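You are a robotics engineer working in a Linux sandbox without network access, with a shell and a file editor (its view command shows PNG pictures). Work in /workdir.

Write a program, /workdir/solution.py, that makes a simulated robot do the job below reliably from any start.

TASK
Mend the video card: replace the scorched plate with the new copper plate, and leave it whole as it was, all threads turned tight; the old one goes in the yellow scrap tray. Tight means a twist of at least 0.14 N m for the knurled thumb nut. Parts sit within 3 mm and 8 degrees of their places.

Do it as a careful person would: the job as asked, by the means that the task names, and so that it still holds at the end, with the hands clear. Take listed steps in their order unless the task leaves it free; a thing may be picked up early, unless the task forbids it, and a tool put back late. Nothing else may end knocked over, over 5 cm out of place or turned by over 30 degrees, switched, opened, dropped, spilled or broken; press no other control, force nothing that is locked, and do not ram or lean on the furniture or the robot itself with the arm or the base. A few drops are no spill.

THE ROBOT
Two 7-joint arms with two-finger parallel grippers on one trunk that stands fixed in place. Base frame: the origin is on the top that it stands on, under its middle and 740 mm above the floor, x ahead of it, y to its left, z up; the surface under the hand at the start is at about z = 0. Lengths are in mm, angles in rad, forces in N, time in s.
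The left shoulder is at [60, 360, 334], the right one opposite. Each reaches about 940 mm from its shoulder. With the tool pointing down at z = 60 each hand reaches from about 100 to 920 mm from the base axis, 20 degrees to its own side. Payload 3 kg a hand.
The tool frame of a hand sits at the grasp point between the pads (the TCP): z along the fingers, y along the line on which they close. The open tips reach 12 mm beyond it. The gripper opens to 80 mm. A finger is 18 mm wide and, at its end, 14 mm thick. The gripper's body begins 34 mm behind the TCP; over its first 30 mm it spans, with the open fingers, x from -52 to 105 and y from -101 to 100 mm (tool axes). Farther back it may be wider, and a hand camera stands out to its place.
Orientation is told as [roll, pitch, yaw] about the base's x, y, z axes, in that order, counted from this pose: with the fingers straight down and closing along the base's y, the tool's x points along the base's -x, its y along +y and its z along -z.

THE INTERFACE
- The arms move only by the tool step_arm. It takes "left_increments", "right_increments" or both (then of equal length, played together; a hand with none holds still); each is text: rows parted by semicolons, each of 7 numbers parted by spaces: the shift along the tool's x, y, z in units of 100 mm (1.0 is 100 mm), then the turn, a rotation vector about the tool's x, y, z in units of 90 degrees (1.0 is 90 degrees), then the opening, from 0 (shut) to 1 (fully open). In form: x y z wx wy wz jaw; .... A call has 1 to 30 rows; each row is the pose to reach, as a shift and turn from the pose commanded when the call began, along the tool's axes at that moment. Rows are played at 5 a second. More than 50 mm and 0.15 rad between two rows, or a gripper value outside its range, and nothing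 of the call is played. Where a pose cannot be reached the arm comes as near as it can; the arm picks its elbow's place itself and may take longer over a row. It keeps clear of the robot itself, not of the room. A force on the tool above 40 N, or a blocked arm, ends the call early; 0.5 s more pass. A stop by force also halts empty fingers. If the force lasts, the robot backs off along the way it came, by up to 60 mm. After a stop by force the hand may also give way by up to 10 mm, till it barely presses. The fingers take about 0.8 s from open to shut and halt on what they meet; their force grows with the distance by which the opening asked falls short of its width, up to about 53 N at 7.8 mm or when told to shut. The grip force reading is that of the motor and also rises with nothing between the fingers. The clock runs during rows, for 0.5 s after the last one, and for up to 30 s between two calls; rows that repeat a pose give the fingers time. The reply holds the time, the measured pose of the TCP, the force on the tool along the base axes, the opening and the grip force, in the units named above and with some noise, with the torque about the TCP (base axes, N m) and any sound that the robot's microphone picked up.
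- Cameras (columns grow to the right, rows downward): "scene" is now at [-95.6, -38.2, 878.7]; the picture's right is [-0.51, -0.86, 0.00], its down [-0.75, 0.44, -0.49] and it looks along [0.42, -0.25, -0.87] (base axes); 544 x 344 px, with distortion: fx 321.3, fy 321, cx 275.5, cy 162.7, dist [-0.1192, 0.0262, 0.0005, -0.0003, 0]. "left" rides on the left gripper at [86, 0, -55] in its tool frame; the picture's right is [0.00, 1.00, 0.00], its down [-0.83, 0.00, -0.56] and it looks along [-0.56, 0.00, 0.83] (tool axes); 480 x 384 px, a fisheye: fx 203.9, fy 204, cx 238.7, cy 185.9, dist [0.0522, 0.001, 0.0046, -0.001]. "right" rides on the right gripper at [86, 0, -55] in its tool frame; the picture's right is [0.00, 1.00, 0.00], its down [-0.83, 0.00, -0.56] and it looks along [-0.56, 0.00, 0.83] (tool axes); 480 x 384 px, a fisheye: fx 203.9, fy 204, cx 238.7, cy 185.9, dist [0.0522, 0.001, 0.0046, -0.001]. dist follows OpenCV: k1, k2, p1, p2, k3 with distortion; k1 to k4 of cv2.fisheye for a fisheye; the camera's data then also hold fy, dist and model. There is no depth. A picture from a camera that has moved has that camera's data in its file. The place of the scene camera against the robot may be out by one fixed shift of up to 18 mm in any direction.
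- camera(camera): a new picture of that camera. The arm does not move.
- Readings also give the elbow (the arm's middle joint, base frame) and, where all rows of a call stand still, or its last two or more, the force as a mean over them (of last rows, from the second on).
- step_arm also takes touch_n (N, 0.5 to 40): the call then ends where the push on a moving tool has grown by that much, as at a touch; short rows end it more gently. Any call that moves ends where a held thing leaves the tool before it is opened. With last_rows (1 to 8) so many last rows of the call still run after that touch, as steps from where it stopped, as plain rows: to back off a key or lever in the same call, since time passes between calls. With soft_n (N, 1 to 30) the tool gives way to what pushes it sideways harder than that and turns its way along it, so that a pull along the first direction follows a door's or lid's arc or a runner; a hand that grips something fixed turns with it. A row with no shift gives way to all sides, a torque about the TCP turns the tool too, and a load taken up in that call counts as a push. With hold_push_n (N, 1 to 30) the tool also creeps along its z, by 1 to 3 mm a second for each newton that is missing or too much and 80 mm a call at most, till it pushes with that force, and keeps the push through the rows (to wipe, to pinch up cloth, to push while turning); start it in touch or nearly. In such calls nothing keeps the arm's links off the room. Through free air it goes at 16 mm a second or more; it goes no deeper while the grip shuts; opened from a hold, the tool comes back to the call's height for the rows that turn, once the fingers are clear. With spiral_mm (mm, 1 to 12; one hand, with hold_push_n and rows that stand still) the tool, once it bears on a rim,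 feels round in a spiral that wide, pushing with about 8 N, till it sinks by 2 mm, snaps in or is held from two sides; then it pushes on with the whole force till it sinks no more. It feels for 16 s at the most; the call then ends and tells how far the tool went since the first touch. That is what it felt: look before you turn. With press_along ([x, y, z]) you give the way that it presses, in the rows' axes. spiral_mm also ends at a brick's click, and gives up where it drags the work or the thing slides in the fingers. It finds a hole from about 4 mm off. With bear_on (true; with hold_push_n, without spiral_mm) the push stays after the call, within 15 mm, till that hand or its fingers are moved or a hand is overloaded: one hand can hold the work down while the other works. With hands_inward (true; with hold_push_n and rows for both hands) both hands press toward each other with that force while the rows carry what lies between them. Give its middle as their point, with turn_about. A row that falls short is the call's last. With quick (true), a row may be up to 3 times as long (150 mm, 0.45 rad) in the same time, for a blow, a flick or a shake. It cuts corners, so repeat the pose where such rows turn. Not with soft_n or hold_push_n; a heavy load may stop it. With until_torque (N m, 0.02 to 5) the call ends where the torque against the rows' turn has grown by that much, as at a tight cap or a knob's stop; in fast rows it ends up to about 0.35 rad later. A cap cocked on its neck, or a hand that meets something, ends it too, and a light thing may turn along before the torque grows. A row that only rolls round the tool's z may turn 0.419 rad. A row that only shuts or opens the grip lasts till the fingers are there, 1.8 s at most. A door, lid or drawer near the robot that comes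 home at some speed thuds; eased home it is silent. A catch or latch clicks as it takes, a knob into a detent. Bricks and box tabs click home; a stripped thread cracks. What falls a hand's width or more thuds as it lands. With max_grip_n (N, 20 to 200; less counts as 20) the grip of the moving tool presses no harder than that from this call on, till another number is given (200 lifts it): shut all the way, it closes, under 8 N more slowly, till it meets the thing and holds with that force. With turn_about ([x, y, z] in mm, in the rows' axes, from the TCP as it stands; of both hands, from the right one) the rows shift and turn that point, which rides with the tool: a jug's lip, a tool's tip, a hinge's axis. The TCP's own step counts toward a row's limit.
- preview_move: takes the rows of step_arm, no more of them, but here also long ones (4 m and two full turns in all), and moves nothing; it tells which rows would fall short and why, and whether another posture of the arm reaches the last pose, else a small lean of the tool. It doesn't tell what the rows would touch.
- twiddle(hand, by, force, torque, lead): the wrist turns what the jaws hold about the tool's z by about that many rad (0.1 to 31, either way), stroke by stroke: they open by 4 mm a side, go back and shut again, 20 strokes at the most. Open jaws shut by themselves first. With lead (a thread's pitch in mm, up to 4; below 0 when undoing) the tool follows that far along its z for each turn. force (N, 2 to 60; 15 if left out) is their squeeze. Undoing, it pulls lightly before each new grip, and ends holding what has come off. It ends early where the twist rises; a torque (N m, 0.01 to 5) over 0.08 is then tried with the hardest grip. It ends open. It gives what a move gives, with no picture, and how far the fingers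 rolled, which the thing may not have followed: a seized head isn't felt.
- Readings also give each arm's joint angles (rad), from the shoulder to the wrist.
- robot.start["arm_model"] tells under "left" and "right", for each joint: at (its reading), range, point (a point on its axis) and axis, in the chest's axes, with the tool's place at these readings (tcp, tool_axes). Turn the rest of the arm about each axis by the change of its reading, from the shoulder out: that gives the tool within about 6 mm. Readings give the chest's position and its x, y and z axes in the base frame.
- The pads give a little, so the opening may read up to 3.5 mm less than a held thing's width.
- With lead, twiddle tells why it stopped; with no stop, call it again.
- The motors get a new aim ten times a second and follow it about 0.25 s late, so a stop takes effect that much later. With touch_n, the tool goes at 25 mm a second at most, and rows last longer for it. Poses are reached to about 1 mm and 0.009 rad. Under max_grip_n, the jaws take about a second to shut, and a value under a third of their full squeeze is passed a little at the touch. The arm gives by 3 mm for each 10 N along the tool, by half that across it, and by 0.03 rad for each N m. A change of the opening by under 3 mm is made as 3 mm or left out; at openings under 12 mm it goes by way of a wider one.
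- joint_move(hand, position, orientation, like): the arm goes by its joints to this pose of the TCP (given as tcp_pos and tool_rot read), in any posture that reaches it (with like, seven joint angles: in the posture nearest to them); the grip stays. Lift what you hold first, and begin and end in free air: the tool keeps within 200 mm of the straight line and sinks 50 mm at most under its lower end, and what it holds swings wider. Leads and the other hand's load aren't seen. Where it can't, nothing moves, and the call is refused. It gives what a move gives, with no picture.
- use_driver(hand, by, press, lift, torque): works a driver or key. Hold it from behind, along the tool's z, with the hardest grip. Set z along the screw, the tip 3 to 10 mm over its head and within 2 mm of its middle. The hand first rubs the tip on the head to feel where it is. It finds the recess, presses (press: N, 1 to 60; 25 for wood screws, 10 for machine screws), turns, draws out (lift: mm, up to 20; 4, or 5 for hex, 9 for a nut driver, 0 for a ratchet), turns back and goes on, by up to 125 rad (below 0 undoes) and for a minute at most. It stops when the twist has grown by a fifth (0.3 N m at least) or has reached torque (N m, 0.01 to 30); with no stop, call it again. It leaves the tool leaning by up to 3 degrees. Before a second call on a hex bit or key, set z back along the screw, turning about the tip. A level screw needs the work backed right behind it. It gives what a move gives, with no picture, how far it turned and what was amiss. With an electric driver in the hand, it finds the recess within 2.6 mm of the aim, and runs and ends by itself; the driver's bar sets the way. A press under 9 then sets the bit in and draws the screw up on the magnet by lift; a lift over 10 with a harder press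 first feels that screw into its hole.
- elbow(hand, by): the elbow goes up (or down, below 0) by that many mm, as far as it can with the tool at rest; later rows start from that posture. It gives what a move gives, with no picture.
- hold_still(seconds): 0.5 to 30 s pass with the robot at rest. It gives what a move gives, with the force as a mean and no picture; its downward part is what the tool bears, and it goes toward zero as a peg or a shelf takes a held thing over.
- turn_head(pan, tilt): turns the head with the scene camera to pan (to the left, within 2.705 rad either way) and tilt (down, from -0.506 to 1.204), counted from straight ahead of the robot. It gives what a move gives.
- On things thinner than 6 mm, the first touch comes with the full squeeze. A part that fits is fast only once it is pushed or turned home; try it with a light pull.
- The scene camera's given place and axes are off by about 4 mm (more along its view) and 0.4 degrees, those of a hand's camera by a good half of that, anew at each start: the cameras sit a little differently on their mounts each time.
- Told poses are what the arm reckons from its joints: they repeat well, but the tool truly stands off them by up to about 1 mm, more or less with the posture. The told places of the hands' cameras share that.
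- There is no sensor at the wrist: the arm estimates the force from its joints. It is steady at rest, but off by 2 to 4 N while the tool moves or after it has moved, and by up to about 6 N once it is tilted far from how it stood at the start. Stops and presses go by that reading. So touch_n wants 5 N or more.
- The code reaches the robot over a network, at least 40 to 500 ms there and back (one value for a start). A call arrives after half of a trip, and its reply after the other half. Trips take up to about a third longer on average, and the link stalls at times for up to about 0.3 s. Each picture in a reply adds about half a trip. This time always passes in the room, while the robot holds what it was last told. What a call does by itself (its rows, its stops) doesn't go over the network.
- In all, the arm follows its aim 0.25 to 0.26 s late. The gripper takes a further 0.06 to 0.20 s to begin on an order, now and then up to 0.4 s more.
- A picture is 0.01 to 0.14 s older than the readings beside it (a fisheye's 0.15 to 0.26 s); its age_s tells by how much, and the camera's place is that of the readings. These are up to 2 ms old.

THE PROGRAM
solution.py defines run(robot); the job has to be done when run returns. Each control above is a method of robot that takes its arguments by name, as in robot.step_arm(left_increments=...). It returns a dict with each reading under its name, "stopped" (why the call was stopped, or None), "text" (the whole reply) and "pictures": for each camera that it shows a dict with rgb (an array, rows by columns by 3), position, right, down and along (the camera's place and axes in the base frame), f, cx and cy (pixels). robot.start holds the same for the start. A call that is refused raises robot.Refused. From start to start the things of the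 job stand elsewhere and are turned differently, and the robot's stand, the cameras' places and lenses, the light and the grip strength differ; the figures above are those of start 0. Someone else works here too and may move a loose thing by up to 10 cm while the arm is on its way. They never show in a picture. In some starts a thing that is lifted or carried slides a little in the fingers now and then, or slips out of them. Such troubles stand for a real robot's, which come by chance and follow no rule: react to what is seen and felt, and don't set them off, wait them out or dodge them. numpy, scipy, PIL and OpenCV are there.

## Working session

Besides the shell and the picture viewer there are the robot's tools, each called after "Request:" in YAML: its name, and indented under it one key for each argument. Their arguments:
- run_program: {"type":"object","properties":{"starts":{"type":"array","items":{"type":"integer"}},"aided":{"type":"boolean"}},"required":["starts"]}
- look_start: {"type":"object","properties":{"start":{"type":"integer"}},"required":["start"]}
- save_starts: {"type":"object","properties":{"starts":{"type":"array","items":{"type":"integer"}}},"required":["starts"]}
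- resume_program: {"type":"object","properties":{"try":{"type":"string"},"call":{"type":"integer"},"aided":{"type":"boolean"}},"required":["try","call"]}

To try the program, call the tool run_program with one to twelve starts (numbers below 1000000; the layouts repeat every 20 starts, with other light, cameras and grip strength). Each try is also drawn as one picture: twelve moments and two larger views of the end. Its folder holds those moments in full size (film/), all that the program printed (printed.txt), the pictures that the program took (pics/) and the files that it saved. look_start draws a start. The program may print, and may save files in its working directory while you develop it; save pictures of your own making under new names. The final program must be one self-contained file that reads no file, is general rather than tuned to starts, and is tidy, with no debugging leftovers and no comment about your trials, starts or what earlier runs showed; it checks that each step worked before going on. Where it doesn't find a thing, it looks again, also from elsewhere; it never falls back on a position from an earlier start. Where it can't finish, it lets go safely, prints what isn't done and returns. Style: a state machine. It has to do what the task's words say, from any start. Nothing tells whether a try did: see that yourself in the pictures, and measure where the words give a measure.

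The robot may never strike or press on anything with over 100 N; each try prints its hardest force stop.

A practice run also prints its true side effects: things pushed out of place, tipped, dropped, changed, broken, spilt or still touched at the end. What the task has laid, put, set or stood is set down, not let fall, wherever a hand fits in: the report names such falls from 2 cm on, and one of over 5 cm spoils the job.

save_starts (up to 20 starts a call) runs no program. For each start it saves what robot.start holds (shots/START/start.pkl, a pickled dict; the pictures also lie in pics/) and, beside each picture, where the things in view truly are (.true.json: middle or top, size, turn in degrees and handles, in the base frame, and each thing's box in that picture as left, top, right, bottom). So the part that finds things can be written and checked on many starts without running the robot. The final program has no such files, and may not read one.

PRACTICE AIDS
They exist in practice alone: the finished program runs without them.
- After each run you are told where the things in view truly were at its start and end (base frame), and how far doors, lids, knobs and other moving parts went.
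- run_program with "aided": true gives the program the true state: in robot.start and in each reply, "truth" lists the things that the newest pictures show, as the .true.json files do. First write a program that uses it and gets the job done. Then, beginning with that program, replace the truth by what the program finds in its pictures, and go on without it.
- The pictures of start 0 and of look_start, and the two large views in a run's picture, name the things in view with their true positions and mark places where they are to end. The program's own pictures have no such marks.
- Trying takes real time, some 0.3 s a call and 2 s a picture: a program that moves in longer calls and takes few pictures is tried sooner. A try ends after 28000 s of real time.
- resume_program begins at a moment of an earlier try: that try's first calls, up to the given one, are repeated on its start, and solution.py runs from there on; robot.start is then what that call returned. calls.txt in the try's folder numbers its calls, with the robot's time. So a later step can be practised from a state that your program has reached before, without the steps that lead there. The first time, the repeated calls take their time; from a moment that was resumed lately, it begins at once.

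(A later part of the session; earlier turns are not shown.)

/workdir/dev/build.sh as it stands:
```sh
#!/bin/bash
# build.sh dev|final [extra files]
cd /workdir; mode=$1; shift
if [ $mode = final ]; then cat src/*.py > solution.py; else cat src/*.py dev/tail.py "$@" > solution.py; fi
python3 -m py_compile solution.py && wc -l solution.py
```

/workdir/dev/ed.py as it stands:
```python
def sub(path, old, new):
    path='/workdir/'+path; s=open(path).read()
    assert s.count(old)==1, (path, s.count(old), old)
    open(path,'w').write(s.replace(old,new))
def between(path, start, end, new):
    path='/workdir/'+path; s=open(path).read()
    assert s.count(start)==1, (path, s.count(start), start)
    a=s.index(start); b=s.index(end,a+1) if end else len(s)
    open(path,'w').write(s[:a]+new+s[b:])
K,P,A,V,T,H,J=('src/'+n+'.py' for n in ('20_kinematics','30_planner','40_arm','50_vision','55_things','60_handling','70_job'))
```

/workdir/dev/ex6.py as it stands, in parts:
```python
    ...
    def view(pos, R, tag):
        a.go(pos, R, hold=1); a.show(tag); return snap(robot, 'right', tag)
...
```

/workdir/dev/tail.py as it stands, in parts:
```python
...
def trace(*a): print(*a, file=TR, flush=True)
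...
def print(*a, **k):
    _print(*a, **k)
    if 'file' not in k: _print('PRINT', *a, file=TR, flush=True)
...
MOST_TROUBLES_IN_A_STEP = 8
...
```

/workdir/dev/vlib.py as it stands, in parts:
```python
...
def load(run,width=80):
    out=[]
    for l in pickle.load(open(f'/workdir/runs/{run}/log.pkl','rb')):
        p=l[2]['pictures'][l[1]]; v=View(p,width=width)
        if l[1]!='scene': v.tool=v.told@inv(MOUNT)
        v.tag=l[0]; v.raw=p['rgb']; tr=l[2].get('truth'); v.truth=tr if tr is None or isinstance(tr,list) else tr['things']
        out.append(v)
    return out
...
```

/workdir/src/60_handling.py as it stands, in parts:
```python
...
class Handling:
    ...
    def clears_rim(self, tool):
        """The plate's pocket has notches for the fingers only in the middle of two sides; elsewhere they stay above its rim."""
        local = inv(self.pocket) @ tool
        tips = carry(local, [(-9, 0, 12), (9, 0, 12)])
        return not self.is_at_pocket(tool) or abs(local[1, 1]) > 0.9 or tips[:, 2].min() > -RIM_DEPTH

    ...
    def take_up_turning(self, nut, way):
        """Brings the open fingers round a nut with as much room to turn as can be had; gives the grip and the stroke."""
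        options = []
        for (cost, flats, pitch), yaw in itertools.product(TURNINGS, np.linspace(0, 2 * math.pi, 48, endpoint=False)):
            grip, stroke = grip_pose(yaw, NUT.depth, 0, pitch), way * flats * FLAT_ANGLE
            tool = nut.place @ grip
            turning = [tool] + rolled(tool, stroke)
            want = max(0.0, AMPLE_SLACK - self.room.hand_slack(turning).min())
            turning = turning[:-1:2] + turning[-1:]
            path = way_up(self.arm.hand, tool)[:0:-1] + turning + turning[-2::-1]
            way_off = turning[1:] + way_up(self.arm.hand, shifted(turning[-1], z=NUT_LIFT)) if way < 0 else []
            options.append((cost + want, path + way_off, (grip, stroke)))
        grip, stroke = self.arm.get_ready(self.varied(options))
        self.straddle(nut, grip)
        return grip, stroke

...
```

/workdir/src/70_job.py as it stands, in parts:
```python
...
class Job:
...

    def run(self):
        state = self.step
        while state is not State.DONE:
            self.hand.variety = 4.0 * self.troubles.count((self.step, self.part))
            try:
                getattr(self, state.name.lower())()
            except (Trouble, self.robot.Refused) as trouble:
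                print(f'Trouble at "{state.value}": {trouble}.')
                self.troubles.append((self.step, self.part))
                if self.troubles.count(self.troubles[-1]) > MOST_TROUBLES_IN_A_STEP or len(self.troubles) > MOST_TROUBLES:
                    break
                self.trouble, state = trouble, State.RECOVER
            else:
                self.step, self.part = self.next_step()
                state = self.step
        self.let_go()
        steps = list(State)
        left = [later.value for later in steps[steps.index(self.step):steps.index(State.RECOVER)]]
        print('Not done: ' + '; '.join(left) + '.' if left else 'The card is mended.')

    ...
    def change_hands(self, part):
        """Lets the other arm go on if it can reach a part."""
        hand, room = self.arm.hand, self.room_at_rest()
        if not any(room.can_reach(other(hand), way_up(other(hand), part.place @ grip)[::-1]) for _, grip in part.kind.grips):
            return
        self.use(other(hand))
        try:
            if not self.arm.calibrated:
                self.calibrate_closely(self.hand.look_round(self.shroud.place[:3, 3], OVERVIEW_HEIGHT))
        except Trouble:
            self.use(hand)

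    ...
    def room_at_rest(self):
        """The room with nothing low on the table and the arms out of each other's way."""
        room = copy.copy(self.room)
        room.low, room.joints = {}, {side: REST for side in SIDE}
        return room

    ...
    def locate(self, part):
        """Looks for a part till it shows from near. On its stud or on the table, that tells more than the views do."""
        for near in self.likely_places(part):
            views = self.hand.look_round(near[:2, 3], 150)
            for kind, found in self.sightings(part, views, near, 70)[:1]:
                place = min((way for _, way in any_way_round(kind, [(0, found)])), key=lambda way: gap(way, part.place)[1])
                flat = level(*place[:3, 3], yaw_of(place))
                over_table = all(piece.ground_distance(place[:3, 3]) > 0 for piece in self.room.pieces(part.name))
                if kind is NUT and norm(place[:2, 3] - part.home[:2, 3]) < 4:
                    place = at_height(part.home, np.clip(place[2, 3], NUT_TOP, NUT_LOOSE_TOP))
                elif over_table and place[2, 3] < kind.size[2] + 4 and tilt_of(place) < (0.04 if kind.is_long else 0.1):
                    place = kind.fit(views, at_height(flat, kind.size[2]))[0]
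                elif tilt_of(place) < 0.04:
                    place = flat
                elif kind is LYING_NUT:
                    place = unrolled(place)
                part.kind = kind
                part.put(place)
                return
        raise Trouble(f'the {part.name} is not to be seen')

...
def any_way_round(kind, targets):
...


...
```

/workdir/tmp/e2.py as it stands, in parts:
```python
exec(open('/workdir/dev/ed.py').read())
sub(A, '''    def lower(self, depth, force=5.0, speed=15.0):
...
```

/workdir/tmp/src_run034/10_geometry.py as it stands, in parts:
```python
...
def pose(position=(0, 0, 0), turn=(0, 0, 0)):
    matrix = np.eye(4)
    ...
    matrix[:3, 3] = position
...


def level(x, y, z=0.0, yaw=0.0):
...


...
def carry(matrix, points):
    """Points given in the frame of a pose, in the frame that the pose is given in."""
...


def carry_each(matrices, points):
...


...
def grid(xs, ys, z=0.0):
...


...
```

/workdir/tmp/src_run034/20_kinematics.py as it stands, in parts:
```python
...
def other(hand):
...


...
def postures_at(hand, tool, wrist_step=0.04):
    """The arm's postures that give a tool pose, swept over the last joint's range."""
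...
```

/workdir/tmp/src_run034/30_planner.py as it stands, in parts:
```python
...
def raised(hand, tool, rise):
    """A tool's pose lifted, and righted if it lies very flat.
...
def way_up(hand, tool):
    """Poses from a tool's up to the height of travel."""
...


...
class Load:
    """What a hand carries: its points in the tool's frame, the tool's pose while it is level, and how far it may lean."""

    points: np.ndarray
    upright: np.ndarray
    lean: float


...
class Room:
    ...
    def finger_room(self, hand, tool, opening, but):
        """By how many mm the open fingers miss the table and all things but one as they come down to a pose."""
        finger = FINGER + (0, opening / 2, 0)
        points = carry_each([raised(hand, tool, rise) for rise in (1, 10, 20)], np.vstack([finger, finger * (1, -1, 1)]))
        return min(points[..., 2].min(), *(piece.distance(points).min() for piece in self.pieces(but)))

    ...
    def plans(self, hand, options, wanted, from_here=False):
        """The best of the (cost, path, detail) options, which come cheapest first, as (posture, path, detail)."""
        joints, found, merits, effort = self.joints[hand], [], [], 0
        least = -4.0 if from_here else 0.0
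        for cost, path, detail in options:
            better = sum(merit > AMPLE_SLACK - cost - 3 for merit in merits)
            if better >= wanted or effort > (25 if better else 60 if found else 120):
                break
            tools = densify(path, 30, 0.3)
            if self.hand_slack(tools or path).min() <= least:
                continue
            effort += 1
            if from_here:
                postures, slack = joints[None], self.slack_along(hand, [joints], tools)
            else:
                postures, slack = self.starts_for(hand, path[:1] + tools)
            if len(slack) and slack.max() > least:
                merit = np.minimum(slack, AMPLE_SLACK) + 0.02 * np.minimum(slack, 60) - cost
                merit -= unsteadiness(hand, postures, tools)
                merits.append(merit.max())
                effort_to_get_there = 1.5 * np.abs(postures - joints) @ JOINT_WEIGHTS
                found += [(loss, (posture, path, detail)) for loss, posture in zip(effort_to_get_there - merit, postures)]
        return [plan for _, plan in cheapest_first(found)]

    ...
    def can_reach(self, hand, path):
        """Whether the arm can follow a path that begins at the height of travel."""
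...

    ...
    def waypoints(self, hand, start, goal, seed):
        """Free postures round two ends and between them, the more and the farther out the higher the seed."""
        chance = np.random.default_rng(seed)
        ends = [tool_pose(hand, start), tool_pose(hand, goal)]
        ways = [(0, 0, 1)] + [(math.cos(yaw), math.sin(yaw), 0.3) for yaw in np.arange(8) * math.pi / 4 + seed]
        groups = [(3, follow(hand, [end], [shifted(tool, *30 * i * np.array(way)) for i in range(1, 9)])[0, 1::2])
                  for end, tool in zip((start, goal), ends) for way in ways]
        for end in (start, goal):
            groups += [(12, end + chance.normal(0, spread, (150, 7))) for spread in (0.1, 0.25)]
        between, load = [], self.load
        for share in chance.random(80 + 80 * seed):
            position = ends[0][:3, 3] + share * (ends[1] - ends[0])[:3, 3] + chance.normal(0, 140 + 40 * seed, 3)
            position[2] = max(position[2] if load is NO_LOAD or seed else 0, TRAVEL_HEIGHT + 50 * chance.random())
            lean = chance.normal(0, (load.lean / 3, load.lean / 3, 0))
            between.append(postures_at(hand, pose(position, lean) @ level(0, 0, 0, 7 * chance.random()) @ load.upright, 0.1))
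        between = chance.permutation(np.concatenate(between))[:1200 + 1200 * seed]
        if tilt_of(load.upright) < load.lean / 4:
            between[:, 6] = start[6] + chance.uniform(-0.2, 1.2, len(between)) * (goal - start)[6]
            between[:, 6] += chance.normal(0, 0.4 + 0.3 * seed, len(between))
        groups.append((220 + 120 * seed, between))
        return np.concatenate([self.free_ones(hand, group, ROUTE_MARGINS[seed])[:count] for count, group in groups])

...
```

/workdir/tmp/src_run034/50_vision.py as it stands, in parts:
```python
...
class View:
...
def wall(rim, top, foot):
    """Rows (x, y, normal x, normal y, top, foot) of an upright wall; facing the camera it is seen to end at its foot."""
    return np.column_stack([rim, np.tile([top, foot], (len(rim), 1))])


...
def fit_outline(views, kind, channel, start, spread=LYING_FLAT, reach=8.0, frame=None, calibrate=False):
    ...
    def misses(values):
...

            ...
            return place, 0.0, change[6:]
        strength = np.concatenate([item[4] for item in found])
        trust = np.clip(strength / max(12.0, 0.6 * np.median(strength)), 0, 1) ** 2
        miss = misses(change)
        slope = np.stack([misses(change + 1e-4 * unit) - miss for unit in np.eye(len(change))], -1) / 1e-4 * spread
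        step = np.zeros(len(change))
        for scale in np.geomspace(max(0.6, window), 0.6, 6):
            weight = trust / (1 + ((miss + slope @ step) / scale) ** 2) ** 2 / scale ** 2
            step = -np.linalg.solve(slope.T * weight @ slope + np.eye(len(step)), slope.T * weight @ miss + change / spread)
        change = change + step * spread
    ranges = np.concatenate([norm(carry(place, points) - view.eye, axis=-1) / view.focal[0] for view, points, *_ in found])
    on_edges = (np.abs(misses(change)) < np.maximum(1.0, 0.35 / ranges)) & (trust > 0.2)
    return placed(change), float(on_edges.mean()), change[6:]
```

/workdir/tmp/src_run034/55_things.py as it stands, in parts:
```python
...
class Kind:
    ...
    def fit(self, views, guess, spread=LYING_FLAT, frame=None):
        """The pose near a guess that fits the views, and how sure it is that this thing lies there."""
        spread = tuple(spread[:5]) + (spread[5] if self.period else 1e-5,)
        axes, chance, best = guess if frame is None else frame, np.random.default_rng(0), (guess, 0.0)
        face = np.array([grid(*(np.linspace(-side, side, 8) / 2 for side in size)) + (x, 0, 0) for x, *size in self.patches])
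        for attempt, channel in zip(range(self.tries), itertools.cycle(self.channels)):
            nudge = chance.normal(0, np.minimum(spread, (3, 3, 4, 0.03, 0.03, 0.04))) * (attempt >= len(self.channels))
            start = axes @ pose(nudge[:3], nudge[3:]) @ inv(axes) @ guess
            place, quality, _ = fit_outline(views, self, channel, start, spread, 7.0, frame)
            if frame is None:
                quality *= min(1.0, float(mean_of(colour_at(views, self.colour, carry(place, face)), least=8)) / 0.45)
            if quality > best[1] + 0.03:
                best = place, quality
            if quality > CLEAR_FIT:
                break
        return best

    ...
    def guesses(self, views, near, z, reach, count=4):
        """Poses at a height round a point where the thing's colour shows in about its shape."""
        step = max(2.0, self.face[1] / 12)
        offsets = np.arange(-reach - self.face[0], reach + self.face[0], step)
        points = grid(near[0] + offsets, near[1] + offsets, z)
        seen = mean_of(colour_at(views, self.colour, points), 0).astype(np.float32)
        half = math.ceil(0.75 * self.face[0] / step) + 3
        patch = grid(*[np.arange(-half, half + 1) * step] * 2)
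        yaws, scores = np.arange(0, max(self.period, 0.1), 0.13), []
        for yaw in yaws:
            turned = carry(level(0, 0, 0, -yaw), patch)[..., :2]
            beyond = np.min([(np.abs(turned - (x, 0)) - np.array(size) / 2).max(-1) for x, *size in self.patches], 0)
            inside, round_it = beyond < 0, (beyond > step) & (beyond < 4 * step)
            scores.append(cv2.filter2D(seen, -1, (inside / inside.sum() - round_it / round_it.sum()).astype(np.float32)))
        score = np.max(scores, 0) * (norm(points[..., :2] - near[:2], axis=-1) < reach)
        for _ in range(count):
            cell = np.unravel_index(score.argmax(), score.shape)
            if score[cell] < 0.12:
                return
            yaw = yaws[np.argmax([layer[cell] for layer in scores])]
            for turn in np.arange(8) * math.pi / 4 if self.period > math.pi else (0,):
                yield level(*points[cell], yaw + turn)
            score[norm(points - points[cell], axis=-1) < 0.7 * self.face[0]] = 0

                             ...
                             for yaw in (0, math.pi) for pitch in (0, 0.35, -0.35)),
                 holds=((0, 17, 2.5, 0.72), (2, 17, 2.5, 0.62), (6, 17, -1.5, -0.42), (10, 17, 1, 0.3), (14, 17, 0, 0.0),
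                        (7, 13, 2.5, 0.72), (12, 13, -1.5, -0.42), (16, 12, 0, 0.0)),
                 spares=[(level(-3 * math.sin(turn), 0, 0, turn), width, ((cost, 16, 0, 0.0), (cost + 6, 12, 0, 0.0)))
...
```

```bash
cd /workdir && cat > tmp/e3.py <<'E'
exec(open('/workdir/dev/ed.py').read())
sub(P, '''"""What a hand carries: its points in the tool's frame, the tool's pose while it is level, and how far it may lean."""''',
 '''"""What a hand carries: its points in the tool's frame, the tool's pose when it is level, how far it may lean."""''')
sub(P, '''        finger = FINGER + (0, opening / 2, 0)
        points = carry_each([raised(hand, tool, rise) for rise in (1, 10, 20)], np.vstack([finger, finger * (1, -1, 1)]))
''', '''        fingers = np.vstack([(FINGER + (0, opening / 2, 0)) * (1, side, 1) for side in (1, -1)])
        points = carry_each([raised(hand, tool, rise) for rise in (1, 10, 20)], fingers)
''')
sub(P, '''                effort_to_get_there = 1.5 * np.abs(postures - joints) @ JOINT_WEIGHTS
                found += [(loss, (posture, path, detail)) for loss, posture in zip(effort_to_get_there - merit, postures)]
''', '''                losses = 1.5 * np.abs(postures - joints) @ JOINT_WEIGHTS - merit
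                found += [(loss, (posture, path, detail)) for loss, posture in zip(losses, postures)]
''')
sub(P, '''            between.append(postures_at(hand, pose(position, lean) @ level(0, 0, 0, 7 * chance.random()) @ load.upright, 0.1))
''', '''            tool = pose(position, lean) @ level(0, 0, 0, 7 * chance.random()) @ load.upright
            between.append(postures_at(hand, tool, 0.1))
''')
sub(V, '''"""Rows (x, y, normal x, normal y, top, foot) of an upright wall; facing the camera it is seen to end at its foot."""''',
 '''"""Rows (x, y, normal x, normal y, top, foot) of an upright wall; facing the camera, it ends at its foot."""''')
sub(V, '''            step = -np.linalg.solve(slope.T * weight @ slope + np.eye(len(step)), slope.T * weight @ miss + change / spread)
''', '''            weighted = slope.T * weight
            step = -np.linalg.solve(weighted @ slope + np.eye(len(step)), weighted @ miss + change / spread)
''')
sub(V, '''    ranges = np.concatenate([norm(carry(place, points) - view.eye, axis=-1) / view.focal[0] for view, points, *_ in found])
    on_edges = (np.abs(misses(change)) < np.maximum(1.0, 0.35 / ranges)) & (trust > 0.2)
''', '''    scales = [view.focal[0] / norm(carry(place, points) - view.eye, axis=-1) for view, points, *_ in found]
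    on_edges = (np.abs(misses(change)) < np.maximum(1.0, 0.35 * np.concatenate(scales))) & (trust > 0.2)
''')
sub(T, '''        face = np.array([grid(*(np.linspace(-side, side, 8) / 2 for side in size)) + (x, 0, 0) for x, *size in self.patches])
''', '''        face = np.array([grid(*(np.linspace(-side, side, 8) / 2 for side in size)) + (x, 0, 0)
                         for x, *size in self.patches])
''')
sub(T, '''            scores.append(cv2.filter2D(seen, -1, (inside / inside.sum() - round_it / round_it.sum()).astype(np.float32)))
''', '''            kernel = inside / inside.sum() - round_it / round_it.sum()
            scores.append(cv2.filter2D(seen, -1, kernel.astype(np.float32)))
''')
sub(T, '''(10, 17, 1, 0.3), (14, 17, 0, 0.0),
                        (7, 13''', '''(10, 17, 1, 0.3),
                        (14, 17, 0, 0.0), (7, 13''')
sub(H, '''"""The plate's pocket has notches for the fingers only in the middle of two sides; elsewhere they stay above its rim."""''',
 '''"""The plate's pocket has notches for the fingers in two sides; elsewhere they must stay above its rim."""''')
sub(H, '''"""Brings the open fingers round a nut with as much room to turn as can be had; gives the grip and the stroke."""''',
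 '''"""Brings the open fingers round a nut with the most room to turn; gives the grip and the stroke."""''')
sub(J, '''                if self.troubles.count(self.troubles[-1]) > MOST_TROUBLES_IN_A_STEP or len(self.troubles) > MOST_TROUBLES:
''', '''                if self.troubles_in_step() > MOST_TROUBLES_IN_A_STEP or len(self.troubles) > MOST_TROUBLES:
''')
sub(J, '''4.0 * self.troubles.count((self.step, self.part))''', '''4.0 * self.troubles_in_step()''')
sub(J, '''    def run(self):
        state = self.step''', '''    def troubles_in_step(self):
        return self.troubles.count((self.step, self.part))

    def run(self):
        state = self.step''')
sub(J, '''        hand, room = self.arm.hand, self.room_at_rest()
        if not any(room.can_reach(other(hand), way_up(other(hand), part.place @ grip)[::-1]) for _, grip in part.kind.grips):
            return
        self.use(other(hand))
''', '''        hand, room = self.arm.hand, self.room_at_rest()
        ways = (way_up(other(hand), part.place @ grip)[::-1] for _, grip in part.kind.grips)
        if not any(room.can_reach(other(hand), way) for way in ways):
            return
        self.use(other(hand))
''')
sub(J, '''                place = min((way for _, way in any_way_round(kind, [(0, found)])), key=lambda way: gap(way, part.place)[1])
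''', '''                ways = [way for _, way in any_way_round(kind, [(0, found)])]
                place = min(ways, key=lambda way: gap(way, part.place)[1])
''')
E
python3 tmp/e3.py; awk 'length>120{print FILENAME":"FNR": "$0}' src/*.py; dev/build.sh final; python3 - <<'E'
import ast,re
src=open('/workdir/solution.py').read(); t=ast.parse(src)
names=set()
for n in ast.walk(t):
    if isinstance(n,(ast.FunctionDef,ast.ClassDef)): names.add(n.name)
    if isinstance(n,ast.Assign):
        for x in ast.walk(n.targets[0]):
            if isinstance(x,ast.Name): names.add(x.id)
            if isinstance(x,ast.Attribute): names.add(x.attr)
    if isinstance(n,ast.arg): names.add(n.arg)
print([n for n in names if len(re.findall(r'\b'+n+r'\b',src))<2])
E
```

```text
2216 solution.py
['__post_init__', 'undo_nut', 'recover', 'survey', 'inspect', 'park_cooler', 'set_nut', 'tighten_nut', 'fit_new_plate', 'scrap_old_plate', 'park_nut', 'seat_cooler']
```

```bash
cd /workdir && grep -l Traceback runs/02[6-9]*/trace.txt runs/03*/trace.txt | while read f; do echo $f $(grep -E "^[A-Za-z]*Error" $f | tail -1); done; export OMP_NUM_THREADS=1; (python3 dev/dry.py 2 > tmp/d1.txt 2>&1 &) ; python3 dev/dry.py 7; sleep 20; cat tmp/d1.txt; dev/build.sh dev; rm -rf tmp/src_run036; cp -r src tmp/src_run036
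```

```text
runs/027_start0/trace.txt SystemError
runs/027_start1/trace.txt SystemError
runs/027_start11/trace.txt SystemError
runs/027_start13/trace.txt SystemError
runs/027_start14/trace.txt SystemError
runs/027_start17/trace.txt SystemError
runs/027_start18/trace.txt SystemError
runs/027_start2/trace.txt SystemError
runs/032_start116/trace.txt SystemError: time cap
7 left DONE n/12/15/2s n/2/17/3s n/0/34/4s F+/5/9/12s F+/0/9/0s n/3/15/3s n/3/17/2s n/4/19/4s n/2/19/3s n/3/18/1s n/3/21/1s F+/3/20/4s F+/2/19/7s n/6/18/2s n/1/35/3s n/7/19/0s
2295 solution.py
```

```bash
cd /workdir && sleep 45; cat tmp/d1.txt
```

```text
2 right DONE F-/18/8/3s F+/12/9/4s F+/0/6/11s F+/3/9/12s F+/0/9/1s F+/4/9/8s F-/11/6/3s F-/2/3/4s n/6/17/4s n/3/9/3s n/5/9/4s F-/11/9/11s F+/11/15/8s F-/12/9/7s F+/12/5/3s F+/6/6/1s
```

Request:
run_program:
  starts: [120,121,122,123,124,125,130,131,135,136,138,139]
  aided: true

```text
start 120: the program ran to its end; ended at 1338 s after 593 calls; force stops 1, the hardest at 40 N; side effects: none; picture: runs/036_start120/film.png
truly, at the start (base frame, mm): copper plate middle [193.0, -496.0, 16.0], turned -67.0 degrees; wide heat sink middle [245.0, -280.0, 30.0], turned -90.0 degrees; card fan middle [245.0, -247.0, 42.0], turned -90.0 degrees; card fan middle [245.0, -313.0, 42.0], turned -90.0 degrees; fan shroud middle [245.0, -280.0, 37.0], turned -90.0 degrees; knurled thumb nut middle [245.0, -194.0, 64.0], turned -90.0 degrees; knurled thumb nut middle [245.0, -366.0, 64.0], turned -90.0 degrees; yellow scrap tray top [366.0, -568.0, 4.0], turned 90.0 degrees; video card leaflet middle [575.0, -270.0, 133.0], turned -100.0 degrees; yellow scrap tray middle [366.0, -568.0, 12.0], turned -90.0 degrees; white keycap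 middle [339.0, 192.0, 6.0], turned -83.0 degrees; plate holder middle [209.0, -532.0, 7.0], turned -67.0 degrees
truly, at the end (base frame, mm): copper plate middle [245.0, -280.0, 17.0], turned -180.0 degrees; wide heat sink middle [245.0, -280.0, 30.0], turned -91.0 degrees; card fan middle [246.0, -247.0, 42.0], turned -91.0 degrees; card fan middle [245.0, -313.0, 42.0], turned -91.0 degrees; fan shroud middle [245.0, -281.0, 37.0], turned -91.0 degrees; knurled thumb nut middle [245.0, -194.0, 64.0], turned -37.0 degrees; knurled thumb nut middle [245.0, -366.0, 64.0], turned 116.0 degrees; scorched plate middle [366.0, -568.0, 7.0], turned -90.0 degrees; yellow scrap tray top [366.0, -568.0, 4.0], turned 90.0 degrees
Trouble at "fit the copper plate": the copper plate slid in the fingers.
Trouble at "fit the copper plate": the copper plate slid in the fingers.
Trouble at "put the heat sink and the shroud back": the shroud is not where it was.
The second nut is tight with 0.25 N m.
The first nut is tight with 0.41 N m.
The card is mended.
end t1338 calls 593

start 121: the program ran to its end; ended at 1248 s after 571 calls; force stops 1, the hardest at 40 N; side effects: none; picture: runs/036_start121/film.png
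truly, at the start (base frame, mm): copper plate middle [211.0, -490.0, 16.0], turned -105.0 degrees; wide heat sink middle [245.0, -280.0, 30.0], turned -90.0 degrees; card fan middle [245.0, -247.0, 42.0], turned -90.0 degrees; card fan middle [245.0, -313.0, 42.0], turned -90.0 degrees; fan shroud middle [245.0, -280.0, 37.0], turned -90.0 degrees; knurled thumb nut middle [245.0, -194.0, 64.0], turned -90.0 degrees; knurled thumb nut middle [245.0, -366.0, 64.0], turned -90.0 degrees; yellow scrap tray top [366.0, -568.0, 4.0], turned 90.0 degrees; video card leaflet middle [540.0, -227.0, 133.0], turned -98.0 degrees; yellow scrap tray middle [366.0, -568.0, 12.0], turned -90.0 degrees; plate holder middle [201.0, -527.0, 7.0], turned -105.0 degrees
truly, at the end (base frame, mm): wide heat sink middle [245.0, -280.0, 30.0], turned -91.0 degrees; card fan middle [245.0, -247.0, 42.0], turned -91.0 degrees; card fan middle [245.0, -313.0, 42.0], turned -91.0 degrees; fan shroud middle [244.0, -280.0, 37.0], turned -90.0 degrees; knurled thumb nut middle [245.0, -194.0, 64.0], turned 138.0 degrees; knurled thumb nut middle [245.0, -366.0, 64.0], turned 116.0 degrees; scorched plate middle [367.0, -567.0, 7.0], turned -90.0 degrees; yellow scrap tray top [366.0, -568.0, 4.0], turned 90.0 degrees
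The second nut is tight with 0.30 N m.
The first nut is tight with 0.34 N m.
The card is mended.
end t1248 calls 571

start 122: the program ran to its end; ended at 1246 s after 522 calls; force stops 1, the hardest at 40 N; side effects: none; picture: runs/036_start122/film.png
truly, at the start (base frame, mm): copper plate middle [218.0, -487.0, 16.0], turned -87.0 degrees; wide heat sink middle [245.0, -280.0, 30.0], turned -90.0 degrees; card fan middle [245.0, -247.0, 42.0], turned -90.0 degrees; card fan middle [245.0, -313.0, 42.0], turned -90.0 degrees; fan shroud middle [245.0, -280.0, 37.0], turned -90.0 degrees; knurled thumb nut middle [245.0, -194.0, 64.0], turned -90.0 degrees; knurled thumb nut middle [245.0, -366.0, 64.0], turned -90.0 degrees; yellow scrap tray top [366.0, -568.0, 4.0], turned 90.0 degrees; video card leaflet middle [576.0, -216.0, 133.0], turned -107.0 degrees; yellow scrap tray middle [366.0, -568.0, 12.0], turned -90.0 degrees; plate holder middle [219.0, -526.0, 7.0], turned -87.0 degrees
truly, at the end (base frame, mm): copper plate middle [245.0, -280.0, 17.0], turned -90.0 degrees; wide heat sink middle [245.0, -280.0, 30.0], turned -90.0 degrees; card fan middle [245.0, -248.0, 42.0], turned -90.0 degrees; card fan middle [245.0, -313.0, 42.0], turned -90.0 degrees; fan shroud middle [244.0, -280.0, 37.0], turned -90.0 degrees; knurled thumb nut middle [245.0, -194.0, 64.0], turned -21.0 degrees; knurled thumb nut middle [245.0, -366.0, 64.0], turned 134.0 degrees; scorched plate middle [367.0, -568.0, 7.0], turned -90.0 degrees; yellow scrap tray top [366.0, -568.0, 4.0], turned 90.0 degrees
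The second nut is tight with 0.25 N m.
The first nut is tight with 0.24 N m.
The card is mended.
end t1246 calls 522

start 123: the program ran to its end; ended at 1190 s after 533 calls; force stops 0; side effects: none; picture: runs/036_start123/film.png
truly, at the start (base frame, mm): copper plate middle [219.0, -485.0, 16.0], turned -101.0 degrees; wide heat sink middle [245.0, -280.0, 30.0], turned -90.0 degrees; card fan middle [245.0, -247.0, 42.0], turned -90.0 degrees; card fan middle [245.0, -313.0, 42.0], turned -90.0 degrees; fan shroud middle [245.0, -280.0, 37.0], turned -90.0 degrees; knurled thumb nut middle [245.0, -194.0, 64.0], turned -90.0 degrees; knurled thumb nut middle [245.0, -366.0, 64.0], turned -90.0 degrees; yellow scrap tray top [366.0, -568.0, 4.0], turned 90.0 degrees; video card leaflet middle [553.0, -391.0, 133.0], turned -95.0 degrees; yellow scrap tray middle [366.0, -568.0, 12.0], turned -90.0 degrees; plate holder middle [211.0, -523.0, 7.0], turned -101.0 degrees
truly, at the end (base frame, mm): copper plate middle [245.0, -280.0, 17.0], turned -90.0 degrees; wide heat sink middle [245.0, -280.0, 30.0], turned -90.0 degrees; card fan middle [246.0, -247.0, 42.0], turned -90.0 degrees; card fan middle [245.0, -313.0, 42.0], turned -90.0 degrees; fan shroud middle [245.0, -280.0, 37.0], turned -90.0 degrees; knurled thumb nut middle [245.0, -194.0, 64.0], turned -33.0 degrees; knurled thumb nut middle [245.0, -366.0, 64.0], turned 118.0 degrees; scorched plate middle [367.0, -569.0, 7.0], turned -45.0 degrees; yellow scrap tray top [366.0, -568.0, 4.0], turned 90.0 degrees
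The second nut is tight with 0.23 N m.
The first nut is tight with 0.41 N m.
The card is mended.
end t1190 calls 533

start 124: the program ran to its end; ended at 1341 s after 595 calls; force stops 0; side effects: none; picture: runs/036_start124/film.png
truly, at the start (base frame, mm): copper plate middle [104.0, 174.0, 16.0], turned -163.0 degrees; wide heat sink middle [258.0, 194.0, 30.0], turned -135.0 degrees; card fan middle [281.0, 218.0, 42.0], turned -135.0 degrees; card fan middle [235.0, 171.0, 42.0], turned -135.0 degrees; fan shroud middle [258.0, 194.0, 37.0], turned -135.0 degrees; knurled thumb nut middle [319.0, 255.0, 64.0], turned -135.0 degrees; knurled thumb nut middle [197.0, 134.0, 64.0], turned -135.0 degrees; yellow scrap tray top [140.0, -95.0, 4.0], turned 45.0 degrees; video card leaflet middle [454.0, 43.0, 133.0], turned -154.0 degrees; green keycap middle [584.0, 533.0, 6.0], turned -49.0 degrees; red keycap middle [618.0, 498.0, 6.0], turned -139.0 degrees; purple keycap middle [621.0, 574.0, 6.0], turned -135.0 degrees; orange keycap middle [657.0, 534.0, 6.0], turned -49.0 degrees; white keycap middle [659.0, 462.0, 6.0], turned -128.0 degrees; black keycap middle [659.0, 606.0, 6.0], turned -140.0 degrees; yellow keycap middle [694.0, 494.0, 6.0], turned -129.0 degrees
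truly, at the end (base frame, mm): wide heat sink middle [258.0, 194.0, 30.0], turned -135.0 degrees; card fan middle [281.0, 217.0, 42.0], turned -135.0 degrees; card fan middle [234.0, 171.0, 42.0], turned -135.0 degrees; fan shroud middle [258.0, 194.0, 37.0], turned -136.0 degrees; knurled thumb nut middle [319.0, 255.0, 64.0], turned 69.0 degrees; knurled thumb nut middle [197.0, 134.0, 64.0], turned 105.0 degrees; scorched plate middle [139.0, -92.0, 7.0], turned 0.0 degrees; yellow scrap tray top [140.0, -95.0, 4.0], turned 45.0 degrees
Trouble at "put the thumb nuts back": the second nut is not where it was.
Trouble at "put the thumb nuts back": the second nut slid in the fingers.
Trouble at "put things right after a trouble": the second nut is not where it was.
Trouble at "put the thumb nuts back": the second nut slid in the fingers.
Trouble at "put things right after a trouble": the second nut is not where it was.
The second nut is tight with 0.18 N m.
The first nut is tight with 0.26 N m.
The card is mended.
end t1341 calls 595

start 125: the program ran to its end; ended at 966 s after 449 calls; force stops 1, the hardest at 40 N; side effects: none; picture: runs/036_start125/film.png
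truly, at the start (base frame, mm): copper plate middle [92.0, -108.0, 16.0], turned -87.0 degrees; wide heat sink middle [195.0, 70.0, 30.0], turned -90.0 degrees; card fan middle [195.0, 103.0, 42.0], turned -90.0 degrees; card fan middle [195.0, 37.0, 42.0], turned -90.0 degrees; fan shroud middle [195.0, 70.0, 37.0], turned -90.0 degrees; knurled thumb nut middle [195.0, 156.0, 64.0], turned -90.0 degrees; knurled thumb nut middle [195.0, -16.0, 64.0], turned -90.0 degrees; yellow scrap tray top [316.0, -218.0, 4.0], turned 90.0 degrees; video card leaflet middle [548.0, 100.0, 133.0], turned -81.0 degrees
truly, at the end (base frame, mm): wide heat sink middle [195.0, 70.0, 30.0], turned -91.0 degrees; card fan middle [195.0, 104.0, 42.0], turned -91.0 degrees; card fan middle [194.0, 38.0, 42.0], turned -91.0 degrees; fan shroud middle [195.0, 69.0, 37.0], turned -90.0 degrees; knurled thumb nut middle [195.0, 156.0, 64.0], turned -103.0 degrees; knurled thumb nut middle [195.0, -16.0, 64.0], turned 136.0 degrees; scorched plate middle [315.0, -218.0, 7.0], turned -90.0 degrees; yellow scrap tray top [316.0, -218.0, 4.0], turned 90.0 degrees; shortcut keypad middle [195.0, 770.0, 15.0], turned -90.0 degrees
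The second nut is tight with 0.24 N m.
Trouble at "put the thumb nuts back": the first nut slid in the fingers.
The first nut is tight with 0.22 N m.
The card is mended.
end t966 calls 449

start 130: the program ran to its end; ended at 1236 s after 534 calls; force stops 0; side effects: none; picture: runs/036_start130/film.png
truly, at the start (base frame, mm): copper plate middle [218.0, -531.0, 16.0], turned -88.0 degrees; wide heat sink middle [245.0, -280.0, 30.0], turned -90.0 degrees; card fan middle [245.0, -247.0, 42.0], turned -90.0 degrees; card fan middle [245.0, -313.0, 42.0], turned -90.0 degrees; fan shroud middle [245.0, -280.0, 37.0], turned -90.0 degrees; knurled thumb nut middle [245.0, -194.0, 64.0], turned -90.0 degrees; knurled thumb nut middle [245.0, -366.0, 64.0], turned -90.0 degrees; yellow scrap tray top [366.0, -568.0, 4.0], turned 90.0 degrees; video card leaflet middle [564.0, -231.0, 133.0], turned -87.0 degrees; yellow scrap tray middle [366.0, -568.0, 12.0], turned -90.0 degrees; plate holder middle [220.0, -570.0, 7.0], turned -88.0 degrees
truly, at the end (base frame, mm): copper plate middle [245.0, -280.0, 17.0], turned -90.0 degrees; wide heat sink middle [244.0, -280.0, 30.0], turned -90.0 degrees; card fan middle [244.0, -247.0, 42.0], turned -90.0 degrees; card fan middle [244.0, -313.0, 42.0], turned -90.0 degrees; fan shroud middle [244.0, -279.0, 37.0], turned -90.0 degrees; knurled thumb nut middle [245.0, -194.0, 64.0], turned -126.0 degrees; knurled thumb nut middle [245.0, -366.0, 64.0], turned 77.0 degrees; scorched plate middle [366.0, -569.0, 7.0], turned -90.0 degrees; yellow scrap tray top [366.0, -568.0, 4.0], turned 90.0 degrees
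Trouble at "fit the copper plate": the copper plate does not go into its place.
The second nut is tight with 0.31 N m.
The first nut is tight with 0.30 N m.
The card is mended.
end t1236 calls 534

start 131: the program ran to its end; ended at 1614 s after 755 calls; force stops 0; side effects: none; picture: runs/036_start131/film.png
truly, at the start (base frame, mm): copper plate middle [142.0, -541.0, 16.0], turned -72.0 degrees; wide heat sink middle [245.0, -380.0, 30.0], turned -90.0 degrees; card fan middle [245.0, -347.0, 42.0], turned -90.0 degrees; card fan middle [245.0, -413.0, 42.0], turned -90.0 degrees; fan shroud middle [245.0, -380.0, 37.0], turned -90.0 degrees; knurled thumb nut middle [245.0, -294.0, 64.0], turned -90.0 degrees; knurled thumb nut middle [245.0, -466.0, 64.0], turned -90.0 degrees; yellow scrap tray top [366.0, -668.0, 4.0], turned 90.0 degrees; video card leaflet middle [530.0, -334.0, 133.0], turned -79.0 degrees; plate holder middle [154.0, -578.0, 7.0], turned -72.0 degrees; white keycap middle [339.0, 92.0, 6.0], turned -83.0 degrees; red keycap middle [285.0, 89.0, 6.0], turned -94.0 degrees; yellow keycap middle [341.0, 141.0, 6.0], turned -84.0 degrees
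truly, at the end (base frame, mm): wide heat sink middle [245.0, -380.0, 30.0], turned -91.0 degrees; card fan middle [245.0, -347.0, 42.0], turned -90.0 degrees; card fan middle [244.0, -412.0, 42.0], turned -91.0 degrees; fan shroud middle [244.0, -379.0, 37.0], turned -90.0 degrees; knurled thumb nut middle [245.0, -294.0, 64.0], turned -95.0 degrees; knurled thumb nut middle [245.0, -466.0, 64.0], turned 138.0 degrees; scorched plate middle [369.0, -667.0, 7.0], turned -45.0 degrees; yellow scrap tray top [366.0, -668.0, 4.0], turned 90.0 degrees
Trouble at "take the thumb nuts off": the first nut slipped out of the fingers.
The second nut is tight with 0.34 N m.
Trouble at "put the thumb nuts back": the arm found no way.
The first nut is tight with 0.25 N m.
The card is mended.
end t1614 calls 755

start 135: the program ran to its end; ended at 2392 s after 1081 calls; force stops 1, the hardest at 40 N; side effects: none; picture: runs/036_start135/film.png
truly, at the start (base frame, mm): copper plate middle [219.0, -79.0, 16.0], turned 60.0 degrees; wide heat sink middle [25.0, -124.0, 30.0], turned 45.0 degrees; card fan middle [1.0, -147.0, 42.0], turned 45.0 degrees; card fan middle [48.0, -100.0, 42.0], turned 45.0 degrees; fan shroud middle [25.0, -124.0, 37.0], turned 45.0 degrees; knurled thumb nut middle [-36.0, -185.0, 64.0], turned 45.0 degrees; knurled thumb nut middle [86.0, -63.0, 64.0], turned 45.0 degrees; yellow scrap tray top [143.0, 165.0, 4.0], turned -135.0 degrees; plate holder middle [239.0, -45.0, 7.0], turned 60.0 degrees
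truly, at the end (base frame, mm): copper plate middle [25.0, -124.0, 17.0], turned 45.0 degrees; wide heat sink middle [25.0, -123.0, 30.0], turned 45.0 degrees; card fan middle [2.0, -146.0, 42.0], turned 45.0 degrees; card fan middle [49.0, -100.0, 42.0], turned 44.0 degrees; fan shroud middle [25.0, -124.0, 37.0], turned 44.0 degrees; knurled thumb nut middle [-36.0, -185.0, 64.0], turned -22.0 degrees; knurled thumb nut middle [86.0, -63.0, 64.0], turned -143.0 degrees; scorched plate middle [144.0, 164.0, 7.0], turned 45.0 degrees; yellow scrap tray top [143.0, 166.0, 4.0], turned -135.0 degrees
Trouble at "undo the thumb nuts": the arm found no way.
Trouble at "undo the thumb nuts": the arm found no way.
The second nut is tight with 0.19 N m.
The first nut is tight with 0.31 N m.
The card is mended.
end t2392 calls 1081

start 136: the program ran to its end; ended at 2082 s after 931 calls; force stops 0; side effects: none; picture: runs/036_start136/film.png
truly, at the start (base frame, mm): copper plate middle [278.0, 55.0, 16.0], turned 20.0 degrees; wide heat sink middle [95.0, -124.0, 30.0], turned 45.0 degrees; card fan middle [72.0, -147.0, 42.0], turned 45.0 degrees; card fan middle [119.0, -100.0, 42.0], turned 45.0 degrees; fan shroud middle [95.0, -124.0, 37.0], turned 45.0 degrees; knurled thumb nut middle [35.0, -185.0, 64.0], turned 45.0 degrees; knurled thumb nut middle [156.0, -63.0, 64.0], turned 45.0 degrees; yellow scrap tray top [214.0, 166.0, 4.0], turned -135.0 degrees; plate holder middle [314.0, 68.0, 7.0], turned 20.0 degrees
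truly, at the end (base frame, mm): wide heat sink middle [96.0, -124.0, 30.0], turned 45.0 degrees; card fan middle [73.0, -148.0, 42.0], turned 45.0 degrees; card fan middle [120.0, -101.0, 42.0], turned 45.0 degrees; fan shroud middle [96.0, -124.0, 37.0], turned 45.0 degrees; knurled thumb nut middle [35.0, -185.0, 64.0], turned -32.0 degrees; knurled thumb nut middle [156.0, -63.0, 64.0], turned -86.0 degrees; scorched plate middle [214.0, 165.0, 7.0], turned 45.0 degrees; yellow scrap tray top [214.0, 166.0, 4.0], turned -135.0 degrees
Trouble at "take the thumb nuts off": the first nut slipped out of the fingers.
Trouble at "undo the thumb nuts": the arm found no way.
Trouble at "take the shroud and the heat sink off": the shroud slipped out of the fingers.
The second nut is tight with 0.19 N m.
Trouble at "put the thumb nuts back": the first nut is not where it was.
Trouble at "put the thumb nuts back": the first nut slid in the fingers.
Trouble at "put things right after a trouble": the first nut is not where it was.
Trouble at "put the thumb nuts back": the first nut slid in the fingers.
Trouble at "put things right after a trouble": the first nut is not where it was.
The first nut is tight with 0.22 N m.
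The card is mended.
end t2082 calls 931

start 138: the program ran to its end; ended at 1500 s after 668 calls; force stops 0; side effects: none; picture: runs/036_start138/film.png
truly, at the start (base frame, mm): copper plate middle [179.0, -531.0, 16.0], turned -99.0 degrees; wide heat sink middle [245.0, -330.0, 30.0], turned -90.0 degrees; card fan middle [245.0, -297.0, 42.0], turned -90.0 degrees; card fan middle [245.0, -363.0, 42.0], turned -90.0 degrees; fan shroud middle [245.0, -330.0, 37.0], turned -90.0 degrees; knurled thumb nut middle [245.0, -244.0, 64.0], turned -90.0 degrees; knurled thumb nut middle [245.0, -416.0, 64.0], turned -90.0 degrees; yellow scrap tray top [366.0, -618.0, 4.0], turned 90.0 degrees; video card leaflet middle [457.0, -316.0, 133.0], turned -77.0 degrees; yellow scrap tray middle [366.0, -618.0, 12.0], turned -90.0 degrees; white keycap middle [339.0, 142.0, 6.0], turned -83.0 degrees
truly, at the end (base frame, mm): wide heat sink middle [245.0, -329.0, 30.0], turned -90.0 degrees; card fan middle [245.0, -297.0, 42.0], turned -90.0 degrees; card fan middle [245.0, -362.0, 42.0], turned -90.0 degrees; fan shroud middle [245.0, -330.0, 37.0], turned -90.0 degrees; knurled thumb nut middle [245.0, -244.0, 64.0], turned 46.0 degrees; knurled thumb nut middle [245.0, -416.0, 64.0], turned -150.0 degrees; scorched plate middle [368.0, -619.0, 7.0], turned 90.0 degrees; yellow scrap tray top [367.0, -618.0, 4.0], turned 90.0 degrees
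Trouble at "take the shroud and the heat sink off": the arm found no way.
Trouble at "put the heat sink and the shroud back": the shroud is not where it was.
The second nut is tight with 0.29 N m.
The first nut is tight with 0.27 N m.
The card is mended.
end t1500 calls 668

start 139: the program ran to its end; ended at 1038 s after 482 calls; force stops 1, the hardest at 40 N; side effects: none; picture: runs/036_start139/film.png
truly, at the start (base frame, mm): copper plate middle [113.0, -136.0, 16.0], turned -91.0 degrees; wide heat sink middle [195.0, -30.0, 30.0], turned -90.0 degrees; card fan middle [195.0, 3.0, 42.0], turned -90.0 degrees; card fan middle [195.0, -63.0, 42.0], turned -90.0 degrees; fan shroud middle [195.0, -30.0, 37.0], turned -90.0 degrees; knurled thumb nut middle [195.0, 56.0, 64.0], turned -90.0 degrees; knurled thumb nut middle [195.0, -116.0, 64.0], turned -90.0 degrees; yellow scrap tray top [316.0, -318.0, 4.0], turned 90.0 degrees; video card leaflet middle [551.0, -3.0, 133.0], turned -96.0 degrees; yellow scrap tray middle [316.0, -318.0, 12.0], turned -90.0 degrees; screen care kit leaflet middle [901.0, -40.0, 133.0], turned 90.0 degrees
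truly, at the end (base frame, mm): wide heat sink middle [195.0, -30.0, 30.0], turned -90.0 degrees; card fan middle [195.0, 3.0, 42.0], turned -90.0 degrees; card fan middle [194.0, -63.0, 42.0], turned -90.0 degrees; fan shroud middle [195.0, -30.0, 37.0], turned -90.0 degrees; knurled thumb nut middle [195.0, 56.0, 64.0], turned -51.0 degrees; knurled thumb nut middle [195.0, -116.0, 64.0], turned -12.0 degrees; scorched plate middle [316.0, -318.0, 7.0], turned -89.0 degrees; yellow scrap tray top [316.0, -318.0, 4.0], turned 90.0 degrees; shortcut keypad middle [195.0, 670.0, 15.0], turned -90.0 degrees
The second nut is tight with 0.23 N m.
Trouble at "put the thumb nuts back": the first nut is not where it was.
The first nut is tight with 0.28 N m.
The card is mended.
end t1038 calls 482
```

```bash
cd /workdir && python3 - <<'E'
import glob,re
for d in sorted(glob.glob('/workdir/runs/036*')):
    L=open(d+'/trace.txt').read().split('\n'); st=''; tw=[]; prev=None
    for l in L:
        if l.startswith('=='):
            if tw: print(d[23:], ' '.join('%d'%round(100*t) for t in tw))
            tw=[]; st=l; prev=None
        if 'TIGHTEN' in st and ' Mz ' in l:
            mz=float(re.search(r'Mz (\S+)',l).group(1))
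            if prev is not None and 'rows3 ' in l and 'max_grip' not in l: tw.append(prev-mz)
            prev=mz if 'max_grip_n' in l else None
E
```

```text
120 0 5 -1 -2 5 -4 10 -5 -4 35 11 20 3 -4 -7 25
120 1 2 -2 1 1 -3 1 -1 1 -2 7 10 5 7 -11 0 9 13 -9 2 28 46 15 41
121 1 2 2 -5 -15 2 -5 3 0 30 27 13 13 41
121 -11 2 -6 -5 -1 -2 -3 -1 -3 0 19 -6 -1 6 2 0 3 -10 -3 10 3 37 34
122 -2 21 17 -3 -1 -13 25 -3 9 -3 29
122 -8 0 -1 -3 8 0 -2 -2 -3 -8 -6 24 -10 7 34 -9 -24 -6 -21 -26 14 9 0 9 18
123 -7 1 2 -4 9 -9 1 4 13 15 31 -13 -8 9 23 12 -9 23
123 -2 0 -2 -1 -4 -2 0 -2 2 0 -4 7 9 -13 7 -4 11 3 0 2 6 13 24 -4 44 10 41
124 8 1 -3 -2 -8 12 -9 5 -12 1 3 18 -7 33 -1 -1 18
124 -2 -2 -2 0 -11 14 -7 5 6 -16 4 -10 31 20 -13 -10 13 26
125 -5 -8 -11 -2 -3 -23 -10 -10 3 -7 31 13 -27 -23 3 21 -9 24
125 1 6 1 1 17 -3 -12 1 30 8 2 22 21
130 -3 -1 -1 -2 -3 -3 -5 -4 4 32 -9 14 31 19
130 1 2 -3 -1 3 -3 -1 -1 -3 -1 2 3 0 3 -2 5 -3 -4 6 30 -3 26 43
131 -2 0 -2 -3 -2 -3 -2 -1 -3 2 -4 -5 -5 -4 -20 10 7 -4 9 -11 -3 17 2 -11 3 13 37 4 34 8 12 29
131 -3 1 -1 -2 0 -3 -3 -3 -2 -2 4 -2 -2 -2 -1 1 3 -5 3 -1 16 46 -10 -10 19 11 25
135 8 -2 11 -15 0 -2 -3 -2 -3 -1 -2 -4 -2 -1 2 -3 2 -1 -1 2 1 -5 4 22 -3 2 7 0 -4 4 10 1 6 15 13 4 2 8 15 -3 8 -4 -2 1 4 -4 18 -5 -4 19
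135 -1 0 1 0 -1 -2 1 5 -3 -2 0 0 0 2 2 -2 -1 -1 0 4 1 -5 9 -7 -4 6 -3 3 -3 -10 -14 10 -8 -1 0 7 0 7 -1 -5 17 11 18 34 31
136 -6 1 -2 -3 -2 -1 -1 -2 0 -3 -2 3 -2 -3 2 -1 -1 -1 2 -2 0 -2 -1 -1 -1 -1 0 -2 -3 -2 -2 -2 -2 -2 -3 -1 -3 -1 -3 2 -1 -2 -2 3 -3 -4 2 -2 -3 9 10 40 11 18 19
136 2 -6 -2 -1 -1 -1 -2 -3 -1 1 -1 -2 -2 -1 -1 -1 -2 0 -2 8 20 24 12 22
138 -2 -1 1 -1 -6 -1 -1 2 -2 -2 -9 -15 -18 -3 -8 23 -9 2 -8 13 0 -24 -10 1 8 43 4 8 -3 15 12 29
138 2 2 2 5 8 4 2 0 -1 -1 -3 8 -4 -4 -8 2 16 -8 -6 1 27 38 7 5 -5 1 22
139 -3 -1 -3 -1 -1 1 -2 2 -3 17 0 23 4 23 15 8 10 28
139 -2 -2 5 0 -5 2 1 -2 -10 7 -12 6 16 22 -2 28 35
```

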